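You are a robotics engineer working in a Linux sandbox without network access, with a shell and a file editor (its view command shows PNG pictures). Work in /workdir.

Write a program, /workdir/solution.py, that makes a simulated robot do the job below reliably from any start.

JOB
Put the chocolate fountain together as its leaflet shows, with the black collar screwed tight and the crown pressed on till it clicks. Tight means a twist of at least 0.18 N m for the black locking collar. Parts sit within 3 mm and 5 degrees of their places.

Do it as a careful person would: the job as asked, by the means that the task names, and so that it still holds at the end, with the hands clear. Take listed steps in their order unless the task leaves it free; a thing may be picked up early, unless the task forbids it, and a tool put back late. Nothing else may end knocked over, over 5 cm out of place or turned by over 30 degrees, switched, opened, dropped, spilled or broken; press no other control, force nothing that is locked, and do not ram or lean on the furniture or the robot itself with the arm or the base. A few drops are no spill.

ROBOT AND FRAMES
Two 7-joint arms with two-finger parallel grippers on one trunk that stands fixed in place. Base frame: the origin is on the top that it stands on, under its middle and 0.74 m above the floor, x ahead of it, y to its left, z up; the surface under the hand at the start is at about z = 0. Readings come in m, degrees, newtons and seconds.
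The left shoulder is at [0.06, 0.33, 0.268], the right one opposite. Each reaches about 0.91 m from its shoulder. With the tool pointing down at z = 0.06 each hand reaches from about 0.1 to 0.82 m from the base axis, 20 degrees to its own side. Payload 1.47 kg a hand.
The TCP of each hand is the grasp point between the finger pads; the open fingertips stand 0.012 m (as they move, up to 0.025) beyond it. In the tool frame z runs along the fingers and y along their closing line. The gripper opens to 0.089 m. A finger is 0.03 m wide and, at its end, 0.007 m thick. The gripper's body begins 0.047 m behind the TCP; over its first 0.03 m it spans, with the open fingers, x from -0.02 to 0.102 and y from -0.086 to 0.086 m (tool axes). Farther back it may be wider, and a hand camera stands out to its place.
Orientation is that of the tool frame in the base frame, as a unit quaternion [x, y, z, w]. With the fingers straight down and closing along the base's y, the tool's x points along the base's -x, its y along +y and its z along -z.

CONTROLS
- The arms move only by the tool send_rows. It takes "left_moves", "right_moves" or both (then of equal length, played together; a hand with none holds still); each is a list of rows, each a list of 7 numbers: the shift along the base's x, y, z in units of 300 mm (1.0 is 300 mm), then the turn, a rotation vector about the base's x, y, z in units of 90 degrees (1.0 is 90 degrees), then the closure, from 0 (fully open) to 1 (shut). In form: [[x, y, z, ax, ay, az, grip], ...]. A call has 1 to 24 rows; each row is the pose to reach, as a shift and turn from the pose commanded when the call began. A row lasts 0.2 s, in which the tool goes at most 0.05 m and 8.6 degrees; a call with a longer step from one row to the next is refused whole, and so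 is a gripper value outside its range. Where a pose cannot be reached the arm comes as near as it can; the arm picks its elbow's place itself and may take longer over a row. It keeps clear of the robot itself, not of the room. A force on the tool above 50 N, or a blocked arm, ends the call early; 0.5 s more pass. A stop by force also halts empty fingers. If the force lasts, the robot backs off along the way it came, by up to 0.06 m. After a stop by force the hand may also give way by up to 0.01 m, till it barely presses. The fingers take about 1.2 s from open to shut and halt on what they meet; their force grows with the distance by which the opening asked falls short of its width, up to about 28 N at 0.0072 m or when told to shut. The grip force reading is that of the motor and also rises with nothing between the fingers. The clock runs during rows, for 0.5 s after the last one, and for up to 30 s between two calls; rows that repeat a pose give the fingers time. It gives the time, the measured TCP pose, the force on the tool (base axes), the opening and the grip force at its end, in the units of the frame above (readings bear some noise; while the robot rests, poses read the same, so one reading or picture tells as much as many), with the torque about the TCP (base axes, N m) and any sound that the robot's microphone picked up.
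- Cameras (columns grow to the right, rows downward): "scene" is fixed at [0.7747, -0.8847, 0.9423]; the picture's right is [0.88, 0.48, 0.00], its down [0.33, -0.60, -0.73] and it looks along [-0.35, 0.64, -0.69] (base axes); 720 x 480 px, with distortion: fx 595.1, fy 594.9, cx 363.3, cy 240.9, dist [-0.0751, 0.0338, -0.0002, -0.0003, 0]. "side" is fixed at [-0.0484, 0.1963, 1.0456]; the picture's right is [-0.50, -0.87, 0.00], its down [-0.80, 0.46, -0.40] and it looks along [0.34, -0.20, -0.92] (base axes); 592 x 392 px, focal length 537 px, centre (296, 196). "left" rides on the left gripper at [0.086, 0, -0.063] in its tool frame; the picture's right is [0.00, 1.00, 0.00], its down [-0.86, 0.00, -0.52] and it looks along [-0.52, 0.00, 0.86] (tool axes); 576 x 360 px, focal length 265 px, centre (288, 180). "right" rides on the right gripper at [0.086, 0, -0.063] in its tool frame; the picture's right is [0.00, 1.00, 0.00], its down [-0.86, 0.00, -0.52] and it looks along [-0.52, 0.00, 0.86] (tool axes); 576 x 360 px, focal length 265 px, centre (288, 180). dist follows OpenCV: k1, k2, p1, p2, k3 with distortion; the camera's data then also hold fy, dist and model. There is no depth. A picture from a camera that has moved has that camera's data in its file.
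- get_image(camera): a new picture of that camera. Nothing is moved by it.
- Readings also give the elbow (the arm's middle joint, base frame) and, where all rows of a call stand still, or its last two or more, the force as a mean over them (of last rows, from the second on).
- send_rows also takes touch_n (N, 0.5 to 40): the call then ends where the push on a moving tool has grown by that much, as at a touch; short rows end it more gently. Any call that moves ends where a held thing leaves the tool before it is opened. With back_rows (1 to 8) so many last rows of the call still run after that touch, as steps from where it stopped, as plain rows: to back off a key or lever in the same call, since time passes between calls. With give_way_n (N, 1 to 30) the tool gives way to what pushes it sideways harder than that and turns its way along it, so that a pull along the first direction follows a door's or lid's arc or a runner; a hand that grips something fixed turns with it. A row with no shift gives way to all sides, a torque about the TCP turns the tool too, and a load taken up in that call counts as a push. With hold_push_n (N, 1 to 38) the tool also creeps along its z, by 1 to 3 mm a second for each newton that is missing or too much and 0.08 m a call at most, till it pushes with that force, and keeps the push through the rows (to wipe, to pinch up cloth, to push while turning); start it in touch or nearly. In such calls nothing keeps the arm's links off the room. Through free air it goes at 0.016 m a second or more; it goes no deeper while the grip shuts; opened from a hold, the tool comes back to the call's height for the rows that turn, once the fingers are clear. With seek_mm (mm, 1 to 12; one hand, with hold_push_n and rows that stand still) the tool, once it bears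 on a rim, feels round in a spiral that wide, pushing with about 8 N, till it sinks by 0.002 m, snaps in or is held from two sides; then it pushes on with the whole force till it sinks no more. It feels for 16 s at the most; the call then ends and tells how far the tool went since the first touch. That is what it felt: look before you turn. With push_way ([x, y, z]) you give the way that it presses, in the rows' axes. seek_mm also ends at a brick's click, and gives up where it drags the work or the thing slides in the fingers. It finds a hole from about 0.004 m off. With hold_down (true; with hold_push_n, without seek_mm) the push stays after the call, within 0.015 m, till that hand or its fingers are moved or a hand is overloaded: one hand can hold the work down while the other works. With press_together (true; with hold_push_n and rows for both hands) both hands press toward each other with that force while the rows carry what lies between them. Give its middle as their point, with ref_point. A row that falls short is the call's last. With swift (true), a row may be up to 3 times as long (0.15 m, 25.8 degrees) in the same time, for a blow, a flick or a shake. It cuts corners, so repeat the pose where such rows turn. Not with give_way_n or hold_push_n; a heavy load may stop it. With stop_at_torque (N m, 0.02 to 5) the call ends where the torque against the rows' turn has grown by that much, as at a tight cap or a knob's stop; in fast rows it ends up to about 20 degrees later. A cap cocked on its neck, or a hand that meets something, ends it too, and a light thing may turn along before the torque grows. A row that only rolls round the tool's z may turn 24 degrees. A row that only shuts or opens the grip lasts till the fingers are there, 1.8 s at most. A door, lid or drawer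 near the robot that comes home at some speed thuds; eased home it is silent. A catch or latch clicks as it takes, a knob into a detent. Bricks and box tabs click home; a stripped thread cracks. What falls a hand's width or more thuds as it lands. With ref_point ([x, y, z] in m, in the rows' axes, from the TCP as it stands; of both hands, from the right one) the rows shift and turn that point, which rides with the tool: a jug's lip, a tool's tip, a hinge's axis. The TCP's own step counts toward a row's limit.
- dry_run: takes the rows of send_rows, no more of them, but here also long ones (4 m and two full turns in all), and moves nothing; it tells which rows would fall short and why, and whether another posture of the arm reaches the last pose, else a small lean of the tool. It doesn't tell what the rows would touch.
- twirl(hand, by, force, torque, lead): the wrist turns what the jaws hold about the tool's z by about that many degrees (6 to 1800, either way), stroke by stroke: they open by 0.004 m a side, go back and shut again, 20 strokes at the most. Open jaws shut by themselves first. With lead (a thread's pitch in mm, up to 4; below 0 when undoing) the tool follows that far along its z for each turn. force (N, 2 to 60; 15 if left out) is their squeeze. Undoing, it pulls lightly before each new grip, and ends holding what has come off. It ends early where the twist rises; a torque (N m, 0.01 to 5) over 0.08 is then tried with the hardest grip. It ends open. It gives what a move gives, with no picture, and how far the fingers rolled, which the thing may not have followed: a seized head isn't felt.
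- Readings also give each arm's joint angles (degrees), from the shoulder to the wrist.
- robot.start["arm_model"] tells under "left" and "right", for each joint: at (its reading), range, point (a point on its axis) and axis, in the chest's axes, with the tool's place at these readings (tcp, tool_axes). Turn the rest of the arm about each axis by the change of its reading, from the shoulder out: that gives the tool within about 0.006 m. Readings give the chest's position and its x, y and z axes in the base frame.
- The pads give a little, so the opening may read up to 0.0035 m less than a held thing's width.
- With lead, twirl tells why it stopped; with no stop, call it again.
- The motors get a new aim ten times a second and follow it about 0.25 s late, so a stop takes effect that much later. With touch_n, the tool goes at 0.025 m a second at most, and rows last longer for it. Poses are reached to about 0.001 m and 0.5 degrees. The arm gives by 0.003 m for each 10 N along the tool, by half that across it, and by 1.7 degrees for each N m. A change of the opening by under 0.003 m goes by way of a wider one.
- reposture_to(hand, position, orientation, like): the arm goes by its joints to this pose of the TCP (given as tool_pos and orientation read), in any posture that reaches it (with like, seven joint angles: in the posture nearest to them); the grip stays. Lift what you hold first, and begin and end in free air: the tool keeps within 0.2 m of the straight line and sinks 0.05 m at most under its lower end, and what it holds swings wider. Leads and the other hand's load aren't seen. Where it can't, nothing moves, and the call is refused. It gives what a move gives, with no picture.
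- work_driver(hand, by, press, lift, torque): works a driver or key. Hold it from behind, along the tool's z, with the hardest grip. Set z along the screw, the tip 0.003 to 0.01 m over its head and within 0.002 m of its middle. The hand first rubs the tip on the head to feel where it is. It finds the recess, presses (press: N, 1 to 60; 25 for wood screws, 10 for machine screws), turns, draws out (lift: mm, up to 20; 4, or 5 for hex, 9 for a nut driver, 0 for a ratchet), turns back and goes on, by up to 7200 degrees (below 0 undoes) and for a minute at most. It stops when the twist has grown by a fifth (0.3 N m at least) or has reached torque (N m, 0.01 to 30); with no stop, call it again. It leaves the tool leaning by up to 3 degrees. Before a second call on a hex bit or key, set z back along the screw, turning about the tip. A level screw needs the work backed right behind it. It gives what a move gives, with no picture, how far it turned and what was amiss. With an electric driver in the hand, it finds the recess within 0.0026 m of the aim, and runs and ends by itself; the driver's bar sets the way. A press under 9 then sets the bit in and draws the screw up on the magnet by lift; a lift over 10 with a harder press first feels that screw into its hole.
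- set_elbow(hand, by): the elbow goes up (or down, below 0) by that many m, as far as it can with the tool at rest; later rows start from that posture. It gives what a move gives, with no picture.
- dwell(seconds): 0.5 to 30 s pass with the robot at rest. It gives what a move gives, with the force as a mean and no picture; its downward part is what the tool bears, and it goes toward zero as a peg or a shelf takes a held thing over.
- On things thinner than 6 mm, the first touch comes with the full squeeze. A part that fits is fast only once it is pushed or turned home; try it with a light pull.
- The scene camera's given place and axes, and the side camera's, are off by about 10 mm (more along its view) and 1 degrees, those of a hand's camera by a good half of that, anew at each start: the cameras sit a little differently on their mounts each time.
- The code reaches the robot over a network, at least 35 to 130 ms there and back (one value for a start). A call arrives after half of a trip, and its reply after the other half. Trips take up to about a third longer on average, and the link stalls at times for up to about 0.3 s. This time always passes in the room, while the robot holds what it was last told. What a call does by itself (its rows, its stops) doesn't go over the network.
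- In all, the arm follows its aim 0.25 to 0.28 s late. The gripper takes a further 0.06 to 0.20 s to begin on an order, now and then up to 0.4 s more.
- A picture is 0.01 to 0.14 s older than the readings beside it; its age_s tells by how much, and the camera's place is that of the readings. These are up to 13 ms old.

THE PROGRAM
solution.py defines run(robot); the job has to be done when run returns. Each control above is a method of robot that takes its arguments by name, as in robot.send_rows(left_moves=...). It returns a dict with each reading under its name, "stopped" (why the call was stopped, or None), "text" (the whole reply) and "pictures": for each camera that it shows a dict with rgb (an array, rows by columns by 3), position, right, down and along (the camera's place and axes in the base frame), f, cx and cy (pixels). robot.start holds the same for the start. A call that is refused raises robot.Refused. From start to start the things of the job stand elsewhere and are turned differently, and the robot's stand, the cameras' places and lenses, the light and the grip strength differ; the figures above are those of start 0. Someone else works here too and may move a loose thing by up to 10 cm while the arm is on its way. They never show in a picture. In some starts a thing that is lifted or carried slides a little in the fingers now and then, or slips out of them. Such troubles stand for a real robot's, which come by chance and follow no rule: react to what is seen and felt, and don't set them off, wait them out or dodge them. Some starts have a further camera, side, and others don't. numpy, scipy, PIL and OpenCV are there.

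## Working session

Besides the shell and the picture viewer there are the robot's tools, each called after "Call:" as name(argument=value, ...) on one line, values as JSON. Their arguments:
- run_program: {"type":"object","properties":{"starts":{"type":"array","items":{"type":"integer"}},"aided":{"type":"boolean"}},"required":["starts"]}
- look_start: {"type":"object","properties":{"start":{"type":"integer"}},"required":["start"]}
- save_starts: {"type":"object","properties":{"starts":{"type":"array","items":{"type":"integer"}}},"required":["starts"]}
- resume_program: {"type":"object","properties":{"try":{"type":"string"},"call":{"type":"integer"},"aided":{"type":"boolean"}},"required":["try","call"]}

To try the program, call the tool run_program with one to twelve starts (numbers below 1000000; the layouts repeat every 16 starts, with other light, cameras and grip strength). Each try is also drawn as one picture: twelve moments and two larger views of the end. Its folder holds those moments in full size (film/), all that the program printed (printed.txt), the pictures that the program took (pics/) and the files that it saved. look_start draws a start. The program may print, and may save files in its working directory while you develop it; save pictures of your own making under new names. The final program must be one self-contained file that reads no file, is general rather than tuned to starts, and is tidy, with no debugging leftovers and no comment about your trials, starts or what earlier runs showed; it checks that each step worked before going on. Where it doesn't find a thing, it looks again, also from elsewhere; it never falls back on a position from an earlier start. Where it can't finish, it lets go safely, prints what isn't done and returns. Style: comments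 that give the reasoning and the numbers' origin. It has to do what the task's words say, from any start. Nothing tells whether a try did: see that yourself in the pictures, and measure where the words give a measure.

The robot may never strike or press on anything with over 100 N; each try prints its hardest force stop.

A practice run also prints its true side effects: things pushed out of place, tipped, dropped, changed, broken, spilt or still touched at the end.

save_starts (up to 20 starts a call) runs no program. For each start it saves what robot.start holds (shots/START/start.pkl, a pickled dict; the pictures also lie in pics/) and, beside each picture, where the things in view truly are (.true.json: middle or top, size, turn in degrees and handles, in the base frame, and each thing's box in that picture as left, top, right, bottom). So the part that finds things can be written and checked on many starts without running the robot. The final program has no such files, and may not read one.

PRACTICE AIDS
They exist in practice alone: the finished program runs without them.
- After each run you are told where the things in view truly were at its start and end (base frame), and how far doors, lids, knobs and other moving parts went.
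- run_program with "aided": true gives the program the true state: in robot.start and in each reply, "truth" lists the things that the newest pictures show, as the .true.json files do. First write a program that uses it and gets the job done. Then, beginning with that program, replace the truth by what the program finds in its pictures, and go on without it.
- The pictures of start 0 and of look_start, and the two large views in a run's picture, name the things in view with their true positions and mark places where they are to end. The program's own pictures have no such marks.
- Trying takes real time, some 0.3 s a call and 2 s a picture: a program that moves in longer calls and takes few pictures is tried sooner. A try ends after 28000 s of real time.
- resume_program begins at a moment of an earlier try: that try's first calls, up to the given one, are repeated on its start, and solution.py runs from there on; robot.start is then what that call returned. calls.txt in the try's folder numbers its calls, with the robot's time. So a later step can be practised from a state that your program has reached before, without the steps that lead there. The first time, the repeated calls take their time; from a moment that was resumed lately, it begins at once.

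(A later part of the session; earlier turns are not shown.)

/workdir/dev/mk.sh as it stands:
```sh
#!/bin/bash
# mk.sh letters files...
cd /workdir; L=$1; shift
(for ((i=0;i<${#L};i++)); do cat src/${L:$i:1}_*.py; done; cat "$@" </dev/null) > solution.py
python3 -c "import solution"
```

```bash
cd /workdir; dev/mk.sh abcdefgh dev/hooks.py; cat dev/hooks.py; cat src/h_job.py
```

```text
# ---- development hooks: log to files, never steer
import pickle, traceback, os
np.set_printoptions(precision=1, suppress=True, linewidth=200)
NAMES={'black locking collar':'collar','brown crown cup':'crown','chocolate fountain base':'base','cream auger':'auger','large steel tier':'large tier','medium steel tier':'medium tier','small steel tier':'small tier','red sealing ring':'ring','steel chocolate basin':'basin','stepped steel tower':'tower','teal fountain board':'board','chocolate fountain leaflet':'leaflet'}
LIMITS=[110,8];TR={};SHOTS=[];LOGF=[];CTX={'clock':0,'n':0,'depth':0,'job':None,'cpu':time.process_time(),'t0':time.time(),'trouble':0}
def note(*a):
    if not LOGF: LOGF.append(open('log.txt','w'))
    print('%4.0f %4.0f'%(CTX['clock'],time.time()-CTX['t0']),'  '*CTX['depth'],*a,file=LOGF[0],flush=True)
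def err(name,pose):
    t=TR.get(name)
    if pose is None: return 'none'+(' true %s t%s'%(t['centre'],t['tilt']) if t else '')
    m=pose.to_world(SHAPES[name].middle);s='at %s tilt %.1f'%(m*1000,angle_between(pose.axis,UP))
    if t:
        c=np.array(t['centre'])
        if name=='base': c=c+.005*np.array([np.cos(np.radians(t['yaw']+90)),np.sin(np.radians(t['yaw']+90)),0])
        s+=' ERR %s dt %.0f'%((m-c)*1000,angle_between(pose.axis,UP)-t['tilt'])+(' (old)' if t['n']!=CTX['pic'] else '')
    return s
_call=Link.call
def _logged(self,control,**k):
    CTX['n']+=1;before=self.reply;raw=getattr(self.robot,control);got={}
    class R:
        Refused=self.robot.Refused
        def __getattr__(s,n):
            def f(**kk): got['r']=raw(**kk);return got['r']
            return f
    robot,self.robot=self.robot,R()
    try: return _call(self,control,**k)
    finally:
        self.robot=robot;r=got.get('r')
        if r is None: note('REFUSED',control)
        else:
            CTX['clock']=r.get('clock',CTX['clock'])
            if r.get('truth'):
                CTX['pic']=CTX['n'];t=r['truth'];t=t['things'] if isinstance(t,dict) else t
                if control=='get_image':
                    for x in t:
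                        n=NAMES.get(x['name'],x['name']);o=TR.get(n);job=CTX['job']
                        if o and job and n in job.room.parts and o.get('free') and np.linalg.norm(np.subtract(o['centre'],x['centre']))>.004: note('MOVED',n,o['centre'],'->',x['centre'],'tilt',x['tilt'])
                        TR[n]=dict(x,n=CTX['n'],free=job and n in job.room.parts)
            extra={a:b for a,b in r.items() if not a.startswith(('stops so far','head pan','stopped in','left_','right_','chest','left joints','right joints')) and a not in('pictures','text','truth','clock','stopped','arm_model')}
            h=k.get('hand') or ('left' if 'left_moves' in k else 'right')
            opts={a:b for a,b in k.items() if a not in('left_moves','right_moves','hand','position','orientation','like','camera')}
            if control!='get_image':
                q=np.array(r[h+'_joint angles']);F=np.array(r[h+'_wrist_force'])
                if extra or (r['stopped'] and 'changed by' not in r['stopped']) or control=='twirl' or np.abs(F).max()>9 or abs(r[h+'_wrist_torque'][2])>.12 or os.environ.get('ALL') or ('like' in k and np.abs(q-k['like']).max()>20):
                    note('.',CTX['n'],control,h,opts,'p',np.array(r[h+'_tool_pos'])*1000,'F',F,'T',np.array(r[h+'_wrist_torque'])*100,'gap %.1f'%(r[h+'_finger_gap']*1000),extra or '',(r['stopped'] or '')[:70],np.round(q-k['like']) if 'like' in k else '')
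Link.call=_logged
def wrap(cls,meth,after=None,show=True):
    f=getattr(cls,meth)
    def g(self,*a,**k):
        names=[x if isinstance(x,str) else x.hand for x in a if isinstance(x,(str,Arm))]
        if show: note(meth,*names);CTX['depth']+=1
        t=time.process_time()
        try: r=f(self,*a,**k)
        except Trouble as e: note('TROUBLE in',meth,e);CTX['trouble']+=3*(meth=='find');raise
        finally:
            if show: CTX['depth']-=1
        if after: after(self,r,time.process_time()-t,*a,**k)
        return r
    setattr(cls,meth,g)
def _pic(s,v,t,arm):
    if len(SHOTS)>LIMITS[0] or CTX['trouble']>LIMITS[1]: raise RuntimeError('dev limit')
    P=lambda p:(p.p,p.R)
    SHOTS.append(dict(n=CTX['n'],clock=CTX['clock'],hand=arm.hand,casts={h:c.cast for h,c in s.cameras.items()},gap=v.gap,balls=np.float32(v.robot_balls),png=cv2.imencode('.png',v.rgb)[1],stated=P(v.stated),f=v.focal,c=v.centre,
        places={h:P(c.place) for h,c in s.cameras.items()},mounts={h:P(c.mount) for h,c in s.cameras.items()},truth=dict(TR),parts={n:P(p) for n,p in s.room.parts.items()},board=s.room.board,held=arm.held,in_hand=P(arm.in_hand) if arm.held else None,q=arm.q,qo=arm.other.q));v.number=len(SHOTS)-1
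wrap(Scout,'picture',_pic,False)
def _survey(s,r,t):
    note('cpu %.0f'%t,'mounts',[(c.mount.p*1000,Rotation.from_matrix(c.mount.R).as_rotvec()*1000,c.cast*100) for c in s.cameras.values()],'ahead',[round((CAMERA_MOUNT.inverse()*c.place).p[2]*1000,1) for c in s.cameras.values()],'bias',[a.bias*1000 for a in s.arms.values()])
    for n,p in s.room.parts.items(): note('  ',n,err(n,p))
wrap(Scout,'survey',_survey);wrap(Scout,'inspect');wrap(Scout,'find')
wrap(Scout,'confirm',lambda s,r,t,name,view:note('confirm',name,'#%d'%view.number,r,'m %.2f'%match([view],name,s.room.parts[name],s.room.without(name)),'views',len(s.seen[name]),err(name,s.room.parts[name])),False)
def _held(s,V,t,arm,**k):
    v=V[0]
    p=v.tool*arm.in_hand;g=CTX['job'].grip.pose;nom=v.tool*g.inverse();m=SHAPES[arm.held].middle
    note('held',arm.held,'#%d'%v.number,'a',*['%.2f'%agreement([u],arm.held,p,s.room.without(arm.held))[0] for u in V],'slide',(p.to_world(m)-nom.to_world(m))@v.tool.R*1000,np.degrees(np.cross(nom.axis,p.axis)@v.tool.R),err(arm.held,p))
wrap(Scout,'measure_held',_held,False)
wrap(Scout,'track',lambda s,r,t,v,*a:note('track #%d'%v[-1].number,r,err('base',s.room.parts['base'])),False)
def _shows(s,r,t,name,v):
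    pose,others,sh=s.room.parts[name],s.room.without(name),grid(0.0015,0.0005,(-0.001,0,0.001))
    note('shows',name,'#%d'%v.number,r,'m %.2f'%match([v],name,pose.moved(sh[agreement([v],name,pose,others,sh).argmax()]),others),err(name,pose))
wrap(Scout,'shows',_shows,False)
def _choose(s,r,t,name):
    goal,(arm,plan,option,grip)=r
    note('chose',arm.hand,'cost %.0f'%plan.cost,'lean %.0f'%angle_between(grip.pose.axis,-UP),'width %.1f open %.1f'%(grip.width*1000,grip.opening*1000),'q',np.round(plan.posture),'goal',goal.pose.p*1000,'cpu %.0f'%t)
wrap(Job,'choose',_choose,False)
wrap(Job,'pick',lambda s,r,t,arm,*a:note('gripped gap %.1f'%(arm.gap*1000),'F',arm.reading('wrist_force'),'grip',arm.reading('grasp_force')),False)
wrap(Job,'carry',lambda s,r,t,arm,*a:note('carried gap %.1f'%(arm.gap*1000),'q',np.round(arm.q),'F',arm.reading('wrist_force')),False)
def _sink(arm,r,t,*a):
    p=arm.tool*arm.in_hand;g=CTX['job'].seat_goal(arm.held).pose;note('sank',arm.held,r,'off',(p.p-g.p)*1000)
wrap(Arm,'sink',_sink,False)
def _wrench(arm,r,t,about):
    p=arm.tool*arm.in_hand;g=CTX['job'].seat_goal(arm.held).pose;note('  probe off',(p.p-g.p)*1000,'F',r[0],'T',r[1]*100)
wrap(Arm,'wrench',_wrench,False)
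wrap(Arm,'retrace',lambda s,r,t:note('PRINT retrace',s.hand,r),False)
for _m in ('mount','tighten','press','press_home','set_down','withdraw'): wrap(Job,_m)
wrap(Job,'recover',lambda s,r,t:CTX.update(trouble=CTX['trouble']+1))
_print=print
def print(*a,**k):
    if not k: note('PRINT',*a)
    _print(*a,**k)
_run=run
def run(robot):
    init=Job.__init__
    def i(s,r): init(s,r);CTX['job']=s
    Job.__init__=i
    try: _run(robot)
    except Exception: note(traceback.format_exc());print('CRASH')
    note('END calls',CTX['n'],'pics',len(SHOTS),'cpu %.0f'%(time.process_time()-CTX['cpu']))
    note('TRUE',{n:(np.array(t['centre'])*1000,t['tilt']) for n,t in TR.items()})
    pickle.dump(SHOTS,open('shots.pkl','wb'))


# ---------------------------------------------------------------------------------------- grips

# The tool's pose in the part's frame, the width between the pads, their opening beforehand, the hand as balls.
Grip = collections.namedtuple("Grip", "cost pose width opening load")


def make_grips(cost, pose, width):
    """A grip with 8 mm of room at each finger, and a dearer one with 4 mm for parts that lie close together."""
    return [Grip(cost + extra, pose, width, opening, np.vstack([hand_balls(opening), hand_balls(width)]))
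            for extra, opening in ((0, width + 0.016), (80, width + 0.008))]


def band_grips(radius, low, leans, cost=0.0, short=0.0):
    """Grips on a band of this radius (mm), with the pads' lowest corner at height low (mm).

    Leans are from the part's axis, with the camera uppermost, or lowermost if below 0; the first is liked best.
    For a part that stands close before something, the pads may stop short by so many mm.
    """
    grips = []
    for lean in leans:
        # The corner lies so far from the axis that the pad meets the band within 2 mm above it.
        slope, side = np.tan(np.radians(np.clip(abs(lean), 1, 89))), -1 if lean < 0 else 1
        aside = side * (np.clip(2 / slope - 2 * slope, -min(13, radius - 4), 15) + short)
        axes, corner = tool_axes(0.0, -float(lean)), np.array([-0.015 * side, 0, fingertip(radius / 500)])
        pose = Pose(np.array([aside, 0, low]) / 1000 - axes @ corner, axes)
        grips += make_grips(cost + abs(lean - leans[0]), pose, radius / 500)
    return grips


def cross_grips(radius, height, leans, cost):
    """Grips for a part that lies in a tight spot: across its axis at this height, with the camera on either side."""
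    pads = UP * (fingertip(radius / 500) - 0.011)
    attitudes = [tool_axes(0.0, -float(lean)) @ rot_z(flip) for lean in leans for flip in (0.0, 180.0)]
    return [grip for axes in attitudes
            for grip in make_grips(cost, Pose(UP * height / 1000 - axes @ pads, axes), radius / 500)]


def rim_grips():
    """The basin is too wide for the fingers, so they pinch 22 mm of its wall, which slants by 31.5 degrees."""
    axes = rot_y(31.5) @ rot_z(90.0) @ rot_y(180.0)
    pose = Pose(np.array([0.085, 0, 0.0318]) + axes[:, 2] * (0.022 - fingertip(0.007)), axes)
    return [grip for way in (0.0, 180.0) for grip in make_grips(0, pose * Pose(R=rot_z(way)), 0.007)[:1]]


GRIPS = {
    "ring": band_grips(20.9, 1.5, (0, 15, 30, -20)) + band_grips(20.9, 1.5, (50,), 200),
    "basin": rim_grips(),
    "collar": band_grips(17.6, 3, (0, 15, 30, 45, -15, -30)) + band_grips(17.6, 1.5, (45, 55, -30), 200, short=7),
    "auger": band_grips(12, 88, (0, 30)) + band_grips(12, 70, (60, 90), 80) + cross_grips(12, 20, (90, 115, 140), 200),
    "tower": (band_grips(18.2, 86, (75, 60, 90)) + band_grips(20.8, 48, (75, 90), 15)
              + band_grips(15.6, 121, (0, 25, 50), 15) + cross_grips(23.5, 24, (90, 115, 140), 60)
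              + cross_grips(23.5, 10, (90, 115, 140, 155), 300)),
    # Tiers are held by their necks. The lower a tier's seat, the more the hand must lean to pass the tower.
    "large tier": band_grips(25.3, 20.5, (55, 65, 45)),
    "medium tier": band_grips(22.7, 19.5, (35, 20, 50)),
    "small tier": band_grips(20.2, 17.5, (0, 20, 35, 50, -20)),
    "crown": (band_grips(26.9, 6, (0, 20, 40, -15, -30)) + band_grips(26.9, 6, (45, 55, -30), 200, short=8)
              + cross_grips(26.9, 22, (60, 85, 110), 200) + cross_grips(20.3, -6.5, (135,), 300)),
}

# -------------------------------------------------------------------------------------- the job

# In the leaflet's order: how high each part's foot sits over the base's foot, as felt on lowering it.
SEATS = {"ring": 0.075, "basin": 0.081, "collar": 0.084, "auger": 0.100, "tower": 0.084,
         "large tier": 0.1135, "medium tier": 0.153, "small tier": 0.189, "crown": 0.222}
# How high its foot is when it meets the rim over which it must slide with the least play.
RIMS = {"ring": 0.098, "basin": 0.098, "collar": 0.098, "auger": 0.119, "tower": 0.099,
        "large tier": 0.153, "medium tier": 0.189, "small tier": 0.219, "crown": 0.234}
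# The collar first rests on its thread, 3 turns of 2 mm up; the crown on its catch.
LOOSE = {"collar": 0.006, "crown": 0.002}
PITCH = 0.002
LIFT = 0.035  # frees a part of its pedestal or peg, and of low neighbours
HEADROOM = 0.03  # over the fountain's top: a part that slides in the fingers may hang 2 cm lower
TIGHT = 0.25  # N m: the 0.18 that is asked for, and three times the reading's noise

# A place to put a part, how far over it the part arrives, and how far to the side of it it rises to that height.
Goal = collections.namedtuple("Goal", "pose rise aside")
Pick = collections.namedtuple("Pick", "arm plan option grip")


class Job:
    def __init__(self, robot):
        # Until the board is found, it is taken to lie where it brings the leaflet and the fridge nearest.
        self.link, self.room = Link(robot), Room((0.325, -0.05))
        self.arms = {hand: Arm(self.link, hand, self.room) for hand in HANDS}
        for hand, arm in self.arms.items():
            arm.other = self.arms[OTHER[hand]]
        self.scout = Scout(self.arms, self.room)
        self.stubs, self.grip, self.clicked = [], None, False
        self.failed = []  # (arm, tool pose) of picks that went wrong

    # ---------------------------------------------------------------------------------- places

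    def seat(self, name):
        return Pose([*self.room.parts["base"].p[:2], BOARD_TOP + SEATS[name]])

    def seat_goal(self, name):
        """The part rises 25 mm outside the basin, and arrives high enough to clear the top even if it has slid."""
        pose = self.seat(name).moved(UP * LOOSE.get(name, 0))
        top = max(self.room.parts[other].p[2] + SHAPES[other].height for other in self.room.mounted)
        return Goal(pose, top + HEADROOM - pose.p[2], SHAPES["basin"].radius + SHAPES[name].radius + 0.025)

    def is_placed(self, name):
        """Whether the part was last seen at its seat, or as high over it as it rests before it is fastened."""
        pose, middle = self.room.parts[name], SHAPES[name].middle
        off = pose.to_world(middle) - self.seat(name).to_world(middle)
        return (np.hypot(*off[:2]) < 0.0028 and -0.0028 < off[2] < 0.0028 + LOOSE.get(name, 0)
                and angle_between(pose.axis, UP) < 4.5)

    def spare_goals(self, name):
        """Free places on the board to set a part down, the roomiest first.

        Long parts are laid flat; a crown that is upside down can be turned back by way of its side.
        """
        attitudes = [Pose()] * (name not in ("tower", "auger")) + lying(name)[::3] * (name in LYING)
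        spots = ColourMap.area(self.room.board - BOARD_HALF, self.room.board + BOARD_HALF)[::8, ::8].reshape(-1, 3)
        found = []
        for attitude, spot in itertools.product(attitudes, spots):
            pose = attitude.moved(spot + UP * BOARD_TOP)
            points = pose.to_world(BULKS[name].cover[:, :3])
            if (self.room.floor(points) > 0).all():
                room = min(np.min(self.room.distances(points, [name])[1:]),
< truncated lines 237-308 >
...----------------------------------------------------- handling

    def reach_round(self, arm, name, plan, option, grip):
        """Bring the open fingers round a part, after a last look at it."""
        planned, middle = self.room.parts[name], SHAPES[name].middle
        arm.enter([plan])
        arm.set_gap(grip.opening)
        view = self.scout.picture(arm)
        if not (self.is_placed(name) and self.scout.shows(name, view) or self.scout.confirm(name, view)):
            self.scout.forget(name)
            raise Trouble("the %s is not where it was" % name)
        pose = self.room.parts[name]
        shift = pose.to_world(middle) - planned.to_world(middle)
        tilt = swing(planned.axis, pose.axis)
        tools = [tool.turned(tilt, planned.to_world(middle)).moved(shift) for tool in option.tools]
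        as_planned = is_near(name, planned, pose) or (
            angle_between(planned.axis, pose.axis) < 15 and arm.straight_way(arm.q, tools[::-1]) is not None)
        if not as_planned or arm.hand_room(option._replace(tools=tools), [name]) < -0.001:
            raise Trouble("the %s lies otherwise than it seemed" % name)
        arm.go(tools[1])
        arm.move(tools[0], step=0.005, touch_n=5)
        if np.linalg.norm(arm.tool.p - tools[0].p) > 0.004:
            raise Trouble("the fingers met something at the %s" % name)

    def grasp(self, arm, name):
        """Shut the fingers, and tell by their gap that they hold the part; the pads give by up to 3.5 mm."""
        arm.set_gap(0)
        if not -0.0045 < arm.gap - self.grip.width < 0.002:
            self.scout.forget(name)
            raise Trouble("the fingers closed to %.0f mm on the %s" % (1000 * arm.gap, name))

    def pick(self, arm, name, plan, option, grip):
        self.grip = grip
        self.reach_round(arm, name, plan, option, grip)
        self.grasp(arm, name)
        if name in LOOSE:  # if it is fast on the fountain after all, a rise of 2 mm pulls with some 6 N
            arm.shift([UP * 0.002] * 4)
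            if arm.reading("mean force")[2] < -3.5:
                self.room.parts[name] = self.seat(name)
                raise Trouble("the %s is fast already" % name)
        arm.held, arm.in_hand = name, grip.pose.inverse()
        self.scout.forget(name)

    def lift(self, arm):
        """Raise the held part till it is clear of its surroundings, or as far as the arm can."""
        # Beside an arm's foot the way up must slant: the zone that the robot keeps hands out of widens upward.
        hand, foot = hand_balls(arm.gap), SHOULDER * MIRROR["left" if arm.tool.p[1] > 0 else "right"]
        room = (capsule_distance(arm.tool.to_world(hand[:, :3]) + UP * LIFT, KEEP_OUT) - hand[:, 3]).min()
        if room < 0:
            arm.go(arm.tool.moved(UP * LIFT + unit((arm.tool.p - foot) * [1, 1, 0]) * (0.006 - room)))
        tools = [arm.tool.moved(UP * height) for height in (LIFT, 0.07, 0.11, 0.16)]
        tools = [tool for tool in tools if arm.straight_way(arm.q, [tool]) is not None] or tools[:1]
        arm.go(max(tools, key=lambda tool: min(arm.load_clearance(tool.p, tool.R, arm.load()).min(), 0.012)))

    def carry(self, arm, goal):
        """Take the held part to over the goal. It stays low till it is beside it, so that a slip does little harm."""
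        landings = self.landings(arm, arm.held, self.grip._replace(pose=arm.in_hand.inverse()), goal)
        toward = ((arm.tool * arm.in_hand).to_world(SHAPES[arm.held].middle) - goal.pose.p) * [1, 1, 0]
        aside = toward * min(1, goal.aside / (np.linalg.norm(toward) + 1e-9))
        fall = UP * (goal.pose.p[2] + goal.rise - BOARD_TOP - 0.045)
        plans, ways = [], []
        if landings:
            options, costs, numbers, ends = landings
            costs = costs + 0.7 * joint_distance(ends, arm.q)
            for k in np.argsort(costs)[:8]:
                over = options[numbers[k]].tools[-1]
                rising = arm.straight_way(ends[k], [over])
                if rising is not None:
                    out = [over.moved(aside - fall * share) for share in (0, 0.5, 1) if np.linalg.norm(aside) > 0.09]
                    out, entry = arm.free_part(rising[-1], out)
                    cost = costs[k] + 0.3 * joint_distance(entry, arm.q) - 15 * len(out)
                    plans.append(Plan(cost, len(ways), ends[k], entry))
                    ways.append(out[:1] * (len(out) > 1) + [over] * bool(out))
        for tool in ways[arm.enter(sorted(plans, key=lambda plan: plan.cost)).option]:
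            arm.go(tool)

    def align(self, arm, doubt):
        """Measure the held part over the fountain and line it up there; returns its height over its seat."""
        for _ in range(3):
            # The tower's mouth nearly touches the camera of the hand that holds it, and hides the rest.
            self.scout.measure_held(arm, from_beside=doubt or arm.held == "tower")
            goal, part = self.seat_goal(arm.held), arm.tool * arm.in_hand
            if angle_between(part.axis, UP) < 6 and np.linalg.norm((part.p - goal.pose.p)[:2]) < 0.02:
                upright = Pose(goal.pose.p + UP * (goal.rise - HEADROOM + 0.01), swing(part.axis, UP) @ part.R)
                arm.go(upright * arm.in_hand.inverse())
                return (arm.tool * arm.in_hand).p[2] - goal.pose.p[2]
            self.carry(arm, goal)
            doubt = True
        raise Trouble("the %s does not stay put in the fingers" % arm.held)

    @staticmethod
    def feel_in(arm, weight, probes):
        """Press on a part that is caught, and step toward the side that bears; returns whether it came free."""
        rows = [-UP * 0.0015] + [-UP * 0.0025] * 4  # some 4 N
        for _ in range(probes):
            arm.shift(rows)
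            # About a point 3 cm up its axis, a rim's push from below and a wall's from the side turn it alike.
            force, torque = arm.wrench((arm.tool * arm.in_hand).to_world(UP * 0.03))
            if force[2] + weight < 1.5 and np.hypot(*force[:2]) < 2:
                return True
            step = 0.001 * unit(np.cross(UP, torque))
            rows = [UP * 0.0045] + [step + UP * rise for rise in (0.0045, 0.0025, 0.001, 0, 0, 0, 0)]
        return False

    def insert(self, arm, name):
        """Lower the held part over its rim and onto its seat, by feel."""
        goal = self.seat_goal(name)
        rim = BOARD_TOP + RIMS[name] - goal.pose.p[2]
        # A part that goes no farther when it is this near to its seat is down, and has slid in the fingers.
        near = min(0.008, 0.45 * rim)
        for attempt in range(4):
            short = self.align(arm, doubt=attempt > 0)
            arm.shift([STILL] * 3)
            weight, bottom = -arm.reading("mean force")[2], arm.tool.p[2] - short
            for _ in range(4):
                touched = arm.sink(short + 0.01, [short - rim, short, short + 0.004])
                short = arm.tool.p[2] - bottom
                if short < 0.003 or not self.feel_in(arm, weight, 3 if short < near else 8):
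                    break
                short = arm.tool.p[2] - bottom
            if touched and short < near:
                return
            arm.go(Pose([*arm.tool.p[:2], bottom + goal.rise], arm.tool.R))
        raise Trouble("the %s does not go down" % name)

    def press(self, arm):
        """Press the held crown down, 3 N harder each time, till it clicks; the arm stops itself at 50 N."""
        for _ in range(14):
            self.clicked = self.clicked or any(sound in self.link.sounds for sound in ("snap", "click"))
            if self.clicked or arm.reading("wrist_force")[2] > 35:
                return
            arm.shift([-UP * 0.001] * 3)

    def let_go(self, arm):
        arm.held = None
        arm.set_gap(self.grip.opening)
        arm.back_off()

    def check_seated(self, arm, name, loose=0.0):
        """Let go of a part on the fountain. Touch has told how deep it sits; pictures tell that it stays there."""
        self.room.parts[name] = self.seat(name).moved(UP * loose)
        self.let_go(arm)
        if not any(self.scout.shows(name, view) for view in self.scout.views_of(name, self.scout.picture(arm))):
            self.scout.forget(name)
            raise Trouble("the %s is not seen in its place" % name)

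    def transfer(self, name):
        goal, (arm, plan, option, grip) = self.choose(name)
        self.failed.append((arm, option.tools[0]))
        self.pick(arm, name, plan, option, grip)
        self.lift(arm)
        self.failed.pop()
        self.carry(arm, goal)
        if goal.aside:
            self.link.sounds = ""
            self.insert(arm, name)
            if name == "crown":
                self.press(arm)
            self.check_seated(arm, name, 0 if self.clicked else LOOSE.get(name, 0))
        else:
            self.lay_down(arm)

    def reach_seated(self, name, grip):
        """Bring the open fingers of either arm round a part on the fountain, from above; returns that arm."""
        for arm in self.arms.values():
            arm.park()
        options = [Option(0, [tool, tool.moved(UP * 0.03), tool.moved(UP * 0.06)], grip.load)
                   for tool in around(self.room.parts[name], grip.pose)]
        # The last joint does the screwing, so it should stand in the middle of its range.
        found = [(arm, plan) for arm in self.arms.values() for plan in itertools.islice(
            arm.plans(options, [name], lambda q, _: 0.3 * joint_distance(q, arm.q) + np.abs(q[:, 6])), 1)]
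        if not found:
            raise Trouble("neither arm reaches the %s" % name)
        (arm, plan), self.grip = min(found, key=lambda item: item[1].cost), grip
        self.reach_round(arm, name, plan, options[plan.option], grip)
        return arm

    def tighten(self):
        """Screw the collar down, and feel that it is tight."""
        grip = band_grips(17.6, 4, (0,))[0]
        arm, seat = self.reach_seated("collar", grip), self.seat("collar")
        lowest, middle = (seat * grip.pose).p[2], self.room.parts["collar"].to_world(SHAPES["collar"].middle)
        for _ in range(4):
            arm.go(Pose([*middle[:2], max(arm.tool.p[2], lowest + PITCH)], swing(arm.tool.axis, -UP) @ arm.tool.R))
            if self.link.call("twirl", hand=arm.hand, by=720, force=15, torque=TIGHT, lead=1000 * PITCH)["stopped"]:
                break
        # A slow last twist with the full squeeze is the proof: only a tight collar stops it.
        self.grasp(arm, "collar")
        rolls = [(STILL, arm.tool.axis * np.radians(angle)) for angle in range(1, 21)]
        stopped = arm.rows(rolls, stop_at_torque=TIGHT) or ""
        self.check_seated(arm, "collar")
        if "torque" not in stopped:
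            raise Trouble("the collar is not tight")

    def press_home(self):
        """Press on a crown that rests loosely on the tower."""
        arm = self.reach_seated("crown", GRIPS["crown"][0])
        self.grasp(arm, "crown")
        self.link.sounds = ""
        self.press(arm)
        self.check_seated(arm, "crown")
        if not self.clicked:
            raise Trouble("the crown has not clicked")

    # --------------------------------------------------------------------------------- mishaps

    def set_down(self, arm):
        """Put the held part on a free place; if it sits too askew for that, the hand takes its usual pose."""
        goals = self.spare_goals(arm.held)[:12]
        for in_hand, goal in itertools.product((arm.in_hand, self.grip.pose.inverse()), goals):
            arm.in_hand = in_hand
            with contextlib.suppress(Blocked):
                self.carry(arm, goal)
                break
        self.lay_down(arm)

    def lay_down(self, arm):
        """Lower the held part straight down till it touches, and let go."""
        name, part = arm.held, arm.tool * arm.in_hand
        height = part.to_world(BULKS[name].cover[:, :3])[:, 2].min() - BOARD_TOP
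        arm.sink(height + 0.02, [height, height + 0.004, height + 0.008])
        self.room.parts[name] = arm.tool * arm.in_hand
        self.let_go(arm)
        self.scout.inspect(name, self.scout.picture(arm))

    def recover(self):
        """After a mishap: set down what is still held, and get the open hands clear."""
        for arm in self.arms.values():
            if arm.held:
                with contextlib.suppress(Trouble):  # emptied fingers take a moment to shut
                    arm.shift([STILL] * 3)
                if arm.gap > self.grip.width - 0.006:
                    self.set_down(arm)
                else:
                    self.scout.forget(arm.held, (arm.tool * arm.in_hand).p)
                    arm.held = None
            if arm.closure == 1:
                arm.set_gap(self.grip.opening)
            if arm.load_clearance(arm.tool.p, arm.tool.R, arm.load()).min() < 0.015:
                arm.back_off()

    # ------------------------------------------------------------------------------ the whole

    def mount(self, name):
        """Bring one part to its seat and fasten it, starting afresh after each mishap."""
        for attempt in range(10):
            try:
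                if attempt:
                    self.recover()
                if name not in self.room.parts:
                    self.scout.find(name, self.seat(name))
                if not self.is_placed(name):
                    self.transfer(name)
                if name in self.room.parts and self.is_placed(name):
                    if name == "collar":
                        self.tighten()
                    if name == "crown" and not self.clicked:
                        self.press_home()
                    self.room.parts[name] = self.seat(name)
                    self.room.mounted.append(name)
                    return
            except Trouble as trouble:
                print("While fitting the %s: %s." % (name, trouble))
        raise Trouble("the %s could not be fitted" % name)

    def assemble(self):
        self.scout.survey()
        # The ring's pedestal and the auger's peg stay on the board.
        self.stubs = np.array([pose.p[:2] for name, pose in self.room.parts.items()
                               if name in ("base", "ring", "auger")])
        for name in SEATS:
            self.mount(name)

    def withdraw(self):
        """Leave nothing in the hands, and take them away."""
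        with contextlib.suppress(Trouble):
            self.recover()
        for arm in self.arms.values():
            with contextlib.suppress(Trouble):
                if arm.held:
                    self.lay_down(arm)
                arm.park()


def run(robot):
    job = Job(robot)
    try:
        job.assemble()
    except Trouble as trouble:
        print("Not done, as %s: %s." % (trouble, ", ".join(name for name in SEATS if name not in job.room.mounted)))
    else:
        print("The fountain is put together: the collar is tight and the crown has clicked.")
    job.withdraw()
```

```bash
cd /workdir; cat src/a_head.py src/b_arm.py src/e_room.py
```

```text
"""Assemble the chocolate fountain as its leaflet shows.

Order: sealing ring, basin, locking collar (screwed tight), auger, tower, large, medium and small
tier, crown (pressed till it clicks). All of them are round and go down one axis with about 0.6 mm
of play, so each is handled alike: find it by its outline, grip it, measure it in the fingers,
lower it by feel, and look that it sits. Lengths are in m and angles in degrees unless noted.
"""
import collections
import contextlib
import functools
import itertools
import time

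import cv2
import numpy as np
from scipy import ndimage
from scipy.spatial import distance_matrix
from scipy.spatial.transform import Rotation

UP = np.array([0.0, 0.0, 1.0])
HANDS = ("right", "left")
OTHER = {"right": "left", "left": "right"}


class Trouble(Exception):
    """A step did not go as planned."""


class Blocked(Trouble):
    """A move was not made: no free way was found, or the robot refused it."""


# ---------------------------------------------------------------------------------- geometry

def unit(v):
    return np.asarray(v, float) / np.linalg.norm(v, axis=-1, keepdims=True)


def turn(vector):
    """Rotation matrix of a rotation vector given in radians."""
    return Rotation.from_rotvec(vector).as_matrix()


def twist_between(one, other):
    """The rotation vector, in radians, that turns one set of axes into the other."""
    return Rotation.from_matrix(other @ one.T).as_rotvec()


def rot_z(angle):
    c, s = np.cos(np.radians(angle)), np.sin(np.radians(angle))
    o = np.zeros_like(c)
    return np.stack([c, -s, o, s, c, o, o, o, o + 1], -1).reshape(np.shape(angle) + (3, 3))


def rot_y(angle):
    c, s = np.cos(np.radians(angle)), np.sin(np.radians(angle))
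    o = np.zeros_like(c)
    return np.stack([c, o, s, o, o + 1, o, -s, o, c], -1).reshape(np.shape(angle) + (3, 3))


def angle_between(a, b):
    return np.degrees(np.arctan2(np.linalg.norm(np.cross(a, b)), np.dot(a, b)))


def swing(a, b):
    """The smallest rotation that takes direction a to direction b."""
    normal = np.cross(a, b)
    if np.linalg.norm(normal) < 1e-9:
        normal = np.cross(a, [0.6, 0.8, 0.0])
    return turn(unit(normal) * np.radians(angle_between(a, b)))


class Pose:
    """A place p and axes R (as columns). A part's pose has p at its foot and z along its axis."""

    def __init__(self, p=(0, 0, 0), R=np.eye(3)):
        self.p, self.R = np.array(p, float), np.array(R, float)

    def __mul__(self, other):
        return Pose(self.p + self.R @ other.p, self.R @ other.R)

    def inverse(self):
        return Pose(-self.p @ self.R, self.R.T)

    def to_world(self, points):
        return np.asarray(points) @ self.R.T + self.p

    def to_local(self, points):
        return (np.asarray(points) - self.p) @ self.R

    def moved(self, shift):
        return Pose(self.p + shift, self.R)

    def turned(self, rotation, about):
        return Pose(about + rotation @ (self.p - about), rotation @ self.R)

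    @property
    def axis(self):
        return self.R[:, 2]


def around(part, tool):
    """A tool pose given in a round part's frame, turned about its axis in steps of 15 degrees."""
    return [part * Pose(R=rot_z(float(way))) * tool for way in range(0, 360, 15)]


def tool_axes(heading, lean=0.0):
    """Fingers down with the camera looking toward heading; lean swings the fingers that way too."""
    return rot_z(heading) @ rot_y(180.0 - lean)


# ------------------------------------------------------------------------------------- the arms
# The right arm as robot.start["arm_model"] gives it, turned back to all joints at zero: its axes
# run z, y, z, y, z, y, z. The left arm is its mirror image.

SHOULDER = np.array([0.06, -0.33, 0.268])
UPPER_ARM = np.array([0.0525, 0.0, 0.293])
FOREARM = np.array([-0.0775, 0.0, 0.3425])
WRIST = np.array([-0.076, 0.0, 0.2468])
MIRROR = {"right": np.array([1.0, 1.0, 1.0]), "left": np.array([1.0, -1.0, 1.0])}
TOOL_AT_ZERO = np.diag([-1.0, -1.0, 1.0])
# Plans keep to elbow-up postures well inside the joints' ranges. There the arm cannot meet itself,
# so the robot has no reason to swap a planned posture for another one far away.
JOINT_LOW = np.array([-70.0, -70, -100, 30, -125, -70, -167])
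JOINT_HIGH = np.array([150.0, 95, 100, 158, 125, 150, 167])

# The links' shells as capsules (from, to, radius; mm in each link's frame), as pictures show them.
LINK_SHELLS = (
    [((0, 0, 0), (0, 30, 0), 50)],
    [((0, 85, 0), (0, 80, 130), 46), ((0, 40, 140), (0, 0, 150), 47), ((0, 0, 190), (0, 0, 190), 47)],
    [((15, 0, 230), (52, 15, 293), 48), ((52, -20, 293), (52, -20, 293), 47)],
    [((0, -78, 0), (-77, -75, 107), 45), ((-77, -35, 112), (-77, 0, 117), 45),
     ((-77, 0, 150), (-77, 0, 177), 44)],
    [((0, 0, -130), (0, -10, -115), 44), ((0, -45, -85), (0, -62, -35), 33), ((0, -55, 0), (0, -20, 0), 42)],
    [((0, 10, 0), (-76, 0, 0), 48), ((-76, 0, 35), (-76, 0, 90), 48)],
)
# The gripper's body, the box on its back, and the camera on its stalk (mm, tool frame).
HAND_SHELLS = [((0, -28, -69), (0, 28, -69), 26), ((0, -22, -95), (0, 22, -95), 33),
               ((0, -10, -130), (0, 10, -130), 41), ((-45, 0, -92), (-45, 0, -108), 21),
               ((45, 0, -117), (80, 0, -92), 9), ((94, 0, -83), (94, 0, -83), 21)]
FULL_GAP = 0.089
CAMERA_MOUNT = Pose((0.086, 0.0, -0.063), rot_y(-31.15) @ rot_z(90.0))


def balls(capsules):
    """Rows (x, y, z, radius) in m of balls strung along capsules given in mm."""
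    rows = [[*centre, radius] for a, b, radius in capsules
            for centre in np.linspace(a, b, int(np.ceil(np.linalg.norm(np.subtract(a, b)) / radius)) + 1)]
    return np.array(rows) / 1000


LINK_BALLS = [balls(shells) for shells in LINK_SHELLS]
LINK_OF_BALL = np.concatenate([[i] * len(b) for i, b in enumerate(LINK_BALLS)])
LINK_RADII = np.concatenate(LINK_BALLS)[:, 3]


def fingertip(gap):
    """How far the fingertips stand beyond the TCP: they swing on links of 55 mm, 12 mm when open."""
    sideways = 0.0355 - (FULL_GAP - gap) / 2
    return 0.012 + np.sqrt(0.055 ** 2 - sideways ** 2) - 0.042


@functools.lru_cache(maxsize=64)
def hand_balls(gap):
    """The gripper as balls in the tool frame, with the fingers this far apart."""
    tip, inner = 1000 * fingertip(gap), 500 * gap
    knuckle = (52 + 0.38 * 1000 * gap - 5, -38 - 0.3 * 1000 * gap)
    capsules = list(HAND_SHELLS)
    for side in (1, -1):
        for back, thick in ((3.5, 3.5), (9, 3.5), (17, 6), (27, 6), (37, 6)):
            y, x = side * (inner + thick), 16 - thick
            capsules.append(((-x, y, tip - back), (x, y, tip - back), thick))
        capsules.append(((0, side * (inner + 12), tip - 48), (0, side * knuckle[0], knuckle[1]), 12))
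    return balls(capsules)


def link_frames(q):
    """Axes and origins of the right arm's seven links for joint angles q (any leading shape)."""
    q = np.asarray(q, float)
    axes = [rot_z(q[..., 0])]
    for j in range(1, 7):
        axes.append(axes[-1] @ (rot_y if j % 2 else rot_z)(q[..., j]))
    shoulder = np.broadcast_to(SHOULDER, q.shape[:-1] + (3,))
    elbow = shoulder + axes[2] @ UPPER_ARM
    wrist = elbow + axes[3] @ FOREARM
    return axes, [shoulder, shoulder, shoulder, elbow, wrist, wrist, wrist + axes[5] @ WRIST]


def mirrored(hand, p, R):
    m = MIRROR[hand]
    return p * m, R * m * m[:, None]


def forward(hand, q):
    """Place and axes of the tool."""
    axes, origins = link_frames(q)
    return mirrored(hand, origins[6], axes[6] @ TOOL_AT_ZERO)


def arm_centres(hand, q):
    axes, origins = link_frames(q)
    return np.concatenate([origins[i][..., None, :] + b[:, :3] @ np.swapaxes(axes[i], -1, -2)
                           for i, b in enumerate(LINK_BALLS)], -2) * MIRROR[hand]


def joint_distance(a, b):
    """How far apart postures are, in degrees; the wrist's joints swing less and so count less."""
    return np.linalg.norm((a - b) * [1, 1, 1, 1, 0.7, 0.7, 0.4], axis=-1)


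def postures(hand, tools):
    """Joint angles that put the tool at these poses, and which pose each set belongs to.

    There is a set for every 4 degrees of the last joint. That joint fixes the wrist point, whose
    distance from the shoulder fixes the elbow, and the forearm must stand square to the wrist's hinge.
    """
    which, q7 = (v.ravel() for v in np.meshgrid(np.arange(len(tools)), np.arange(-164.0, 165.0, 4.0)))
    p, R = mirrored(hand, np.array([t.p for t in tools])[which], np.array([t.R for t in tools])[which])
    R6 = R @ TOOL_AT_ZERO @ rot_z(-q7)
    reach, hinge = p - R6 @ WRIST - SHOULDER, R6[:, :, 1]
    a, b = np.linalg.norm(UPPER_ARM), np.linalg.norm(FOREARM)
    found = []
    with np.errstate(invalid="ignore", divide="ignore"):
        bend = np.arccos(((reach ** 2).sum(1) - a * a - b * b) / (2 * a * b))
        q4 = np.degrees(bend + np.arctan2(UPPER_ARM[0], UPPER_ARM[2]) - np.arctan2(FOREARM[0], FOREARM[2]))
        in_forearm = rot_y(-q4) @ UPPER_ARM + FOREARM
        flat = reach - (reach * hinge).sum(1, keepdims=True) * hinge
        cosine = in_forearm[:, 2:] / np.linalg.norm(flat, axis=1, keepdims=True)
        for elbow_side in (1, -1):
            z = cosine * unit(flat) + elbow_side * np.sqrt(1 - cosine ** 2) * np.cross(hinge, unit(flat))
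            x = (reach - in_forearm[:, 2:] * z) / in_forearm[:, :1]
            R4 = np.stack([x, np.cross(z, x), z], -1)
            R3, rest = R4 @ rot_y(-q4), np.swapaxes(R4, 1, 2) @ R6
            for s in (1, -1):
                q1, q2, q3, q5, q6 = np.degrees([
                    np.arctan2(s * R3[:, 1, 2], s * R3[:, 0, 2]), s * np.arccos(R3[:, 2, 2]),
                    np.arctan2(s * R3[:, 2, 1], -s * R3[:, 2, 0]),
                    np.arctan2(-rest[:, 0, 1], rest[:, 1, 1]), np.arctan2(-rest[:, 2, 0], rest[:, 2, 2])])
                found.append(np.stack([q1, q2, q3, q4, q5, q6, q7], 1))
        found = np.concatenate(found)
        within = ((found > JOINT_LOW) & (found < JOINT_HIGH)).all(1)
    return found[within], np.tile(which, 4)[within]


def follow(hand, q, tool):
    """The postures on a straight way to this pose with the least joint motion, as rows are played.

    None if the way leaves the joints' ranges or crosses a singular posture.
    """
    p, R = mirrored(hand, tool.p, tool.R)
    p0, R0 = forward("right", q)
    twist = twist_between(R0, R)
    steps = int(max(np.linalg.norm(p - p0) / 0.012, np.linalg.norm(twist) / 0.08)) + 1
    way = [np.array(q, float)]
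    for share in np.arange(1, steps + 1) / steps:
        q, aim = way[-1], turn(twist * share) @ R0
        for _ in range(2):
            axes, origins = link_frames(q)
            hinges = np.array([axes[j][:, 1 if j % 2 else 2] for j in range(7)])
            jacobian = np.hstack([np.cross(hinges, origins[6] - np.array(origins)), hinges]).T
            miss = np.r_[p0 + (p - p0) * share - origins[6], twist_between(axes[6] @ TOOL_AT_ZERO, aim)]
            q = q + np.degrees(np.linalg.pinv(jacobian) @ miss)
        if np.abs(q - way[-1]).max() > 14 or (q < JOINT_LOW - 5).any() or (q > JOINT_HIGH + 3).any():
            return None
        way.append(q)
    return np.array(way)



# ------------------------------------------------------------------------------------- the room

BOARD_HALF, BOARD_TOP = np.array([0.165, 0.4]), 0.009
# From the board's middle: the leaflet's foot is 0.17 m ahead and the fridge's side 0.5 m to the left.
# The fridge's door stands out from that side, from 0.22 m ahead.
LEAFLET_FOOT, FRIDGE_SIDE, FRIDGE_DOOR = 0.17, 0.5, (0.22, 0.44)
TABLE_LOW, TABLE_HIGH = np.array([-0.42, -0.425]), np.array([0.37, 0.425])
# The camera mast between the arms, and the arms' feet, as capsules (from, to, radius).
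STAND = [((0, 0, -0.05), (0, 0, 0.03), 0.052), ((0.02, 0, 0.07), (-0.09, 0, 0.07), 0.037),
         ((-0.01, 0, 0.07), (-0.2, 0, 0.8), 0.028)]
FEET = [((0.06, y, -0.05), (0.06, y, top), radius)
        for y in (-0.33, 0.33) for top, radius in ((0.22, 0.052), (-0.02, 0.072))]
# Round the feet, the robot itself keeps the hands out of these; dry_run shows it to within 2 mm.
KEEP_OUT = [((0.077, 0.329 * side, 0.057), (0.06, 0.34 * side, 0.2), 0.07) for side in (1, -1)]
FIXED_BALLS = balls([(np.multiply(a, 1000), np.multiply(b, 1000), 1000 * r - 5) for a, b, r in STAND + FEET[::2]])
FLANGES = [rot_z(np.arange(0.0, 360, 20)) @ [radius, 0, 0.005] + [x, y, 0]
           for x, y, radius in ((0.06, -0.33, 0.068), (0.06, 0.33, 0.068), (0, 0, 0.05))]
LINK_PADDING = 0.012  # the links' shells are known less well than the hand


def capsule_distance(points, capsules):
    distances = []
    for a, b, radius in capsules:
        way = np.subtract(b, a)
        along = np.clip((points - a) @ way / (way @ way), 0, 1)
        distances.append(np.linalg.norm(points - a - along[..., None] * way, axis=-1) - radius)
    return np.min(distances, 0)


def box_distance(beyond):
    """Signed distance from a box, given how far points lie beyond each pair of its faces."""
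    return np.linalg.norm(np.maximum(beyond, 0), axis=-1) + np.minimum(beyond.max(-1), 0)


class Room:
    """The board's middle and the poses of the parts that are not in a hand."""

    def __init__(self, board):
        self.board, self.parts = np.array(board, float), {}
        self.mounted = ["base"]  # the parts that make up the fountain so far, all on one axis
        self.unknown = 0.0  # up to this height things may stand that have not been found
        self.suspects = []  # (name, pose) of where a part that is being looked for might be

    def floor(self, points):
        """Height of the board or the table under these points."""
        return BOARD_TOP * (np.abs(points[..., :2] - self.board) < BOARD_HALF).all(-1)

    def is_open(self, points, margin):
        """Which points lie this far inside the table's free area, before the leaflet and clear of the robot."""
        low, high = self.board + TABLE_LOW + margin, self.board + [LEAFLET_FOOT + margin, TABLE_HIGH[1]] - margin
        return (((points[..., :2] > low) & (points[..., :2] < high)).all(-1)
                & (capsule_distance(points * [1, 1, 0], STAND + FEET) > margin - 0.005))

    def without(self, *names):
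        return [(name, pose) for name, pose in self.parts.items() if name not in names]

    def ground(self):
        """Points all over the table on which a part could rest, the fountain's top included."""
        ground = ColourMap.area(self.board + TABLE_LOW, self.board + TABLE_HIGH)
        ground[..., 2] = self.floor(ground)
        for name, reach, height in (("base", 0.06, 0.073), ("basin", 0.08, self.basin_level())):
            if name in self.parts:
                pose = self.parts[name]
                ground[np.linalg.norm((ground - pose.p)[..., :2], axis=-1) < reach, 2] = pose.p[2] + height
        return ground

    def basin_level(self):
        """How high over the basin's foot a part can lie in it: the large tier leaves only a slot of 2 cm."""
        return 0.028 if "large tier" in self.mounted else 0.003

    def sunk(self, name, pose):
        """How deep a part at this pose would be sunk into the table, the board or the basin."""
        points = pose.to_world(SHAPES[name].cover[:, :3])
        depths = self.floor(points) - points[:, 2]
        if "basin" in self.mounted:
            x, y, z = self.parts["basin"].to_local(points).T
            depths = np.where((np.hypot(x, y) < 0.08) & (z > 0), self.basin_level() - z, depths)
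        return np.percentile(depths, 90)  # the board's edge is known only to a few mm

    def leaflet(self):
        """Points over the leaflet's face, and along the back of its stand, 0.2 m behind its foot."""
        section = [(0.405 * z, z) for z in np.linspace(0, 0.27, 6)] + [(0.2, 0)]
        return np.array([[*self.board + [LEAFLET_FOOT + x, y], z]
                         for y in np.linspace(-0.24, 0.24, 9) for x, z in section])

    def distances(self, points, skip=()):
        """From each point to each obstacle in turn (first axis)."""
        x, y, z = np.moveaxis(points - [*self.board, 0], -1, 0)
        board = box_distance(np.stack([np.abs(x) - BOARD_HALF[0], np.abs(y) - BOARD_HALF[1], z - BOARD_TOP], -1))
        # The leaflet leans back by 22 degrees; it is 0.42 wide, 0.265 high and up to 0.03 off the middle.
        leaflet = box_distance(np.stack([0.375 * z - 0.927 * (x - LEAFLET_FOOT), np.abs(y) - 0.24, z - 0.27], -1))
        fridge = np.minimum(FRIDGE_SIDE - y, box_distance(FRIDGE_DOOR - np.stack([x, y], -1)))
        found = [np.minimum(z - self.unknown, board), fridge, leaflet, capsule_distance(points, STAND),
                 np.minimum(0.42 - x, points[..., 0] + 0.2)]  # cupboards ahead, chairs behind
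        parts = self.without(*skip) + self.suspects
        return found + [BULKS[name].distance(pose.to_local(points)) for name, pose in parts]
```

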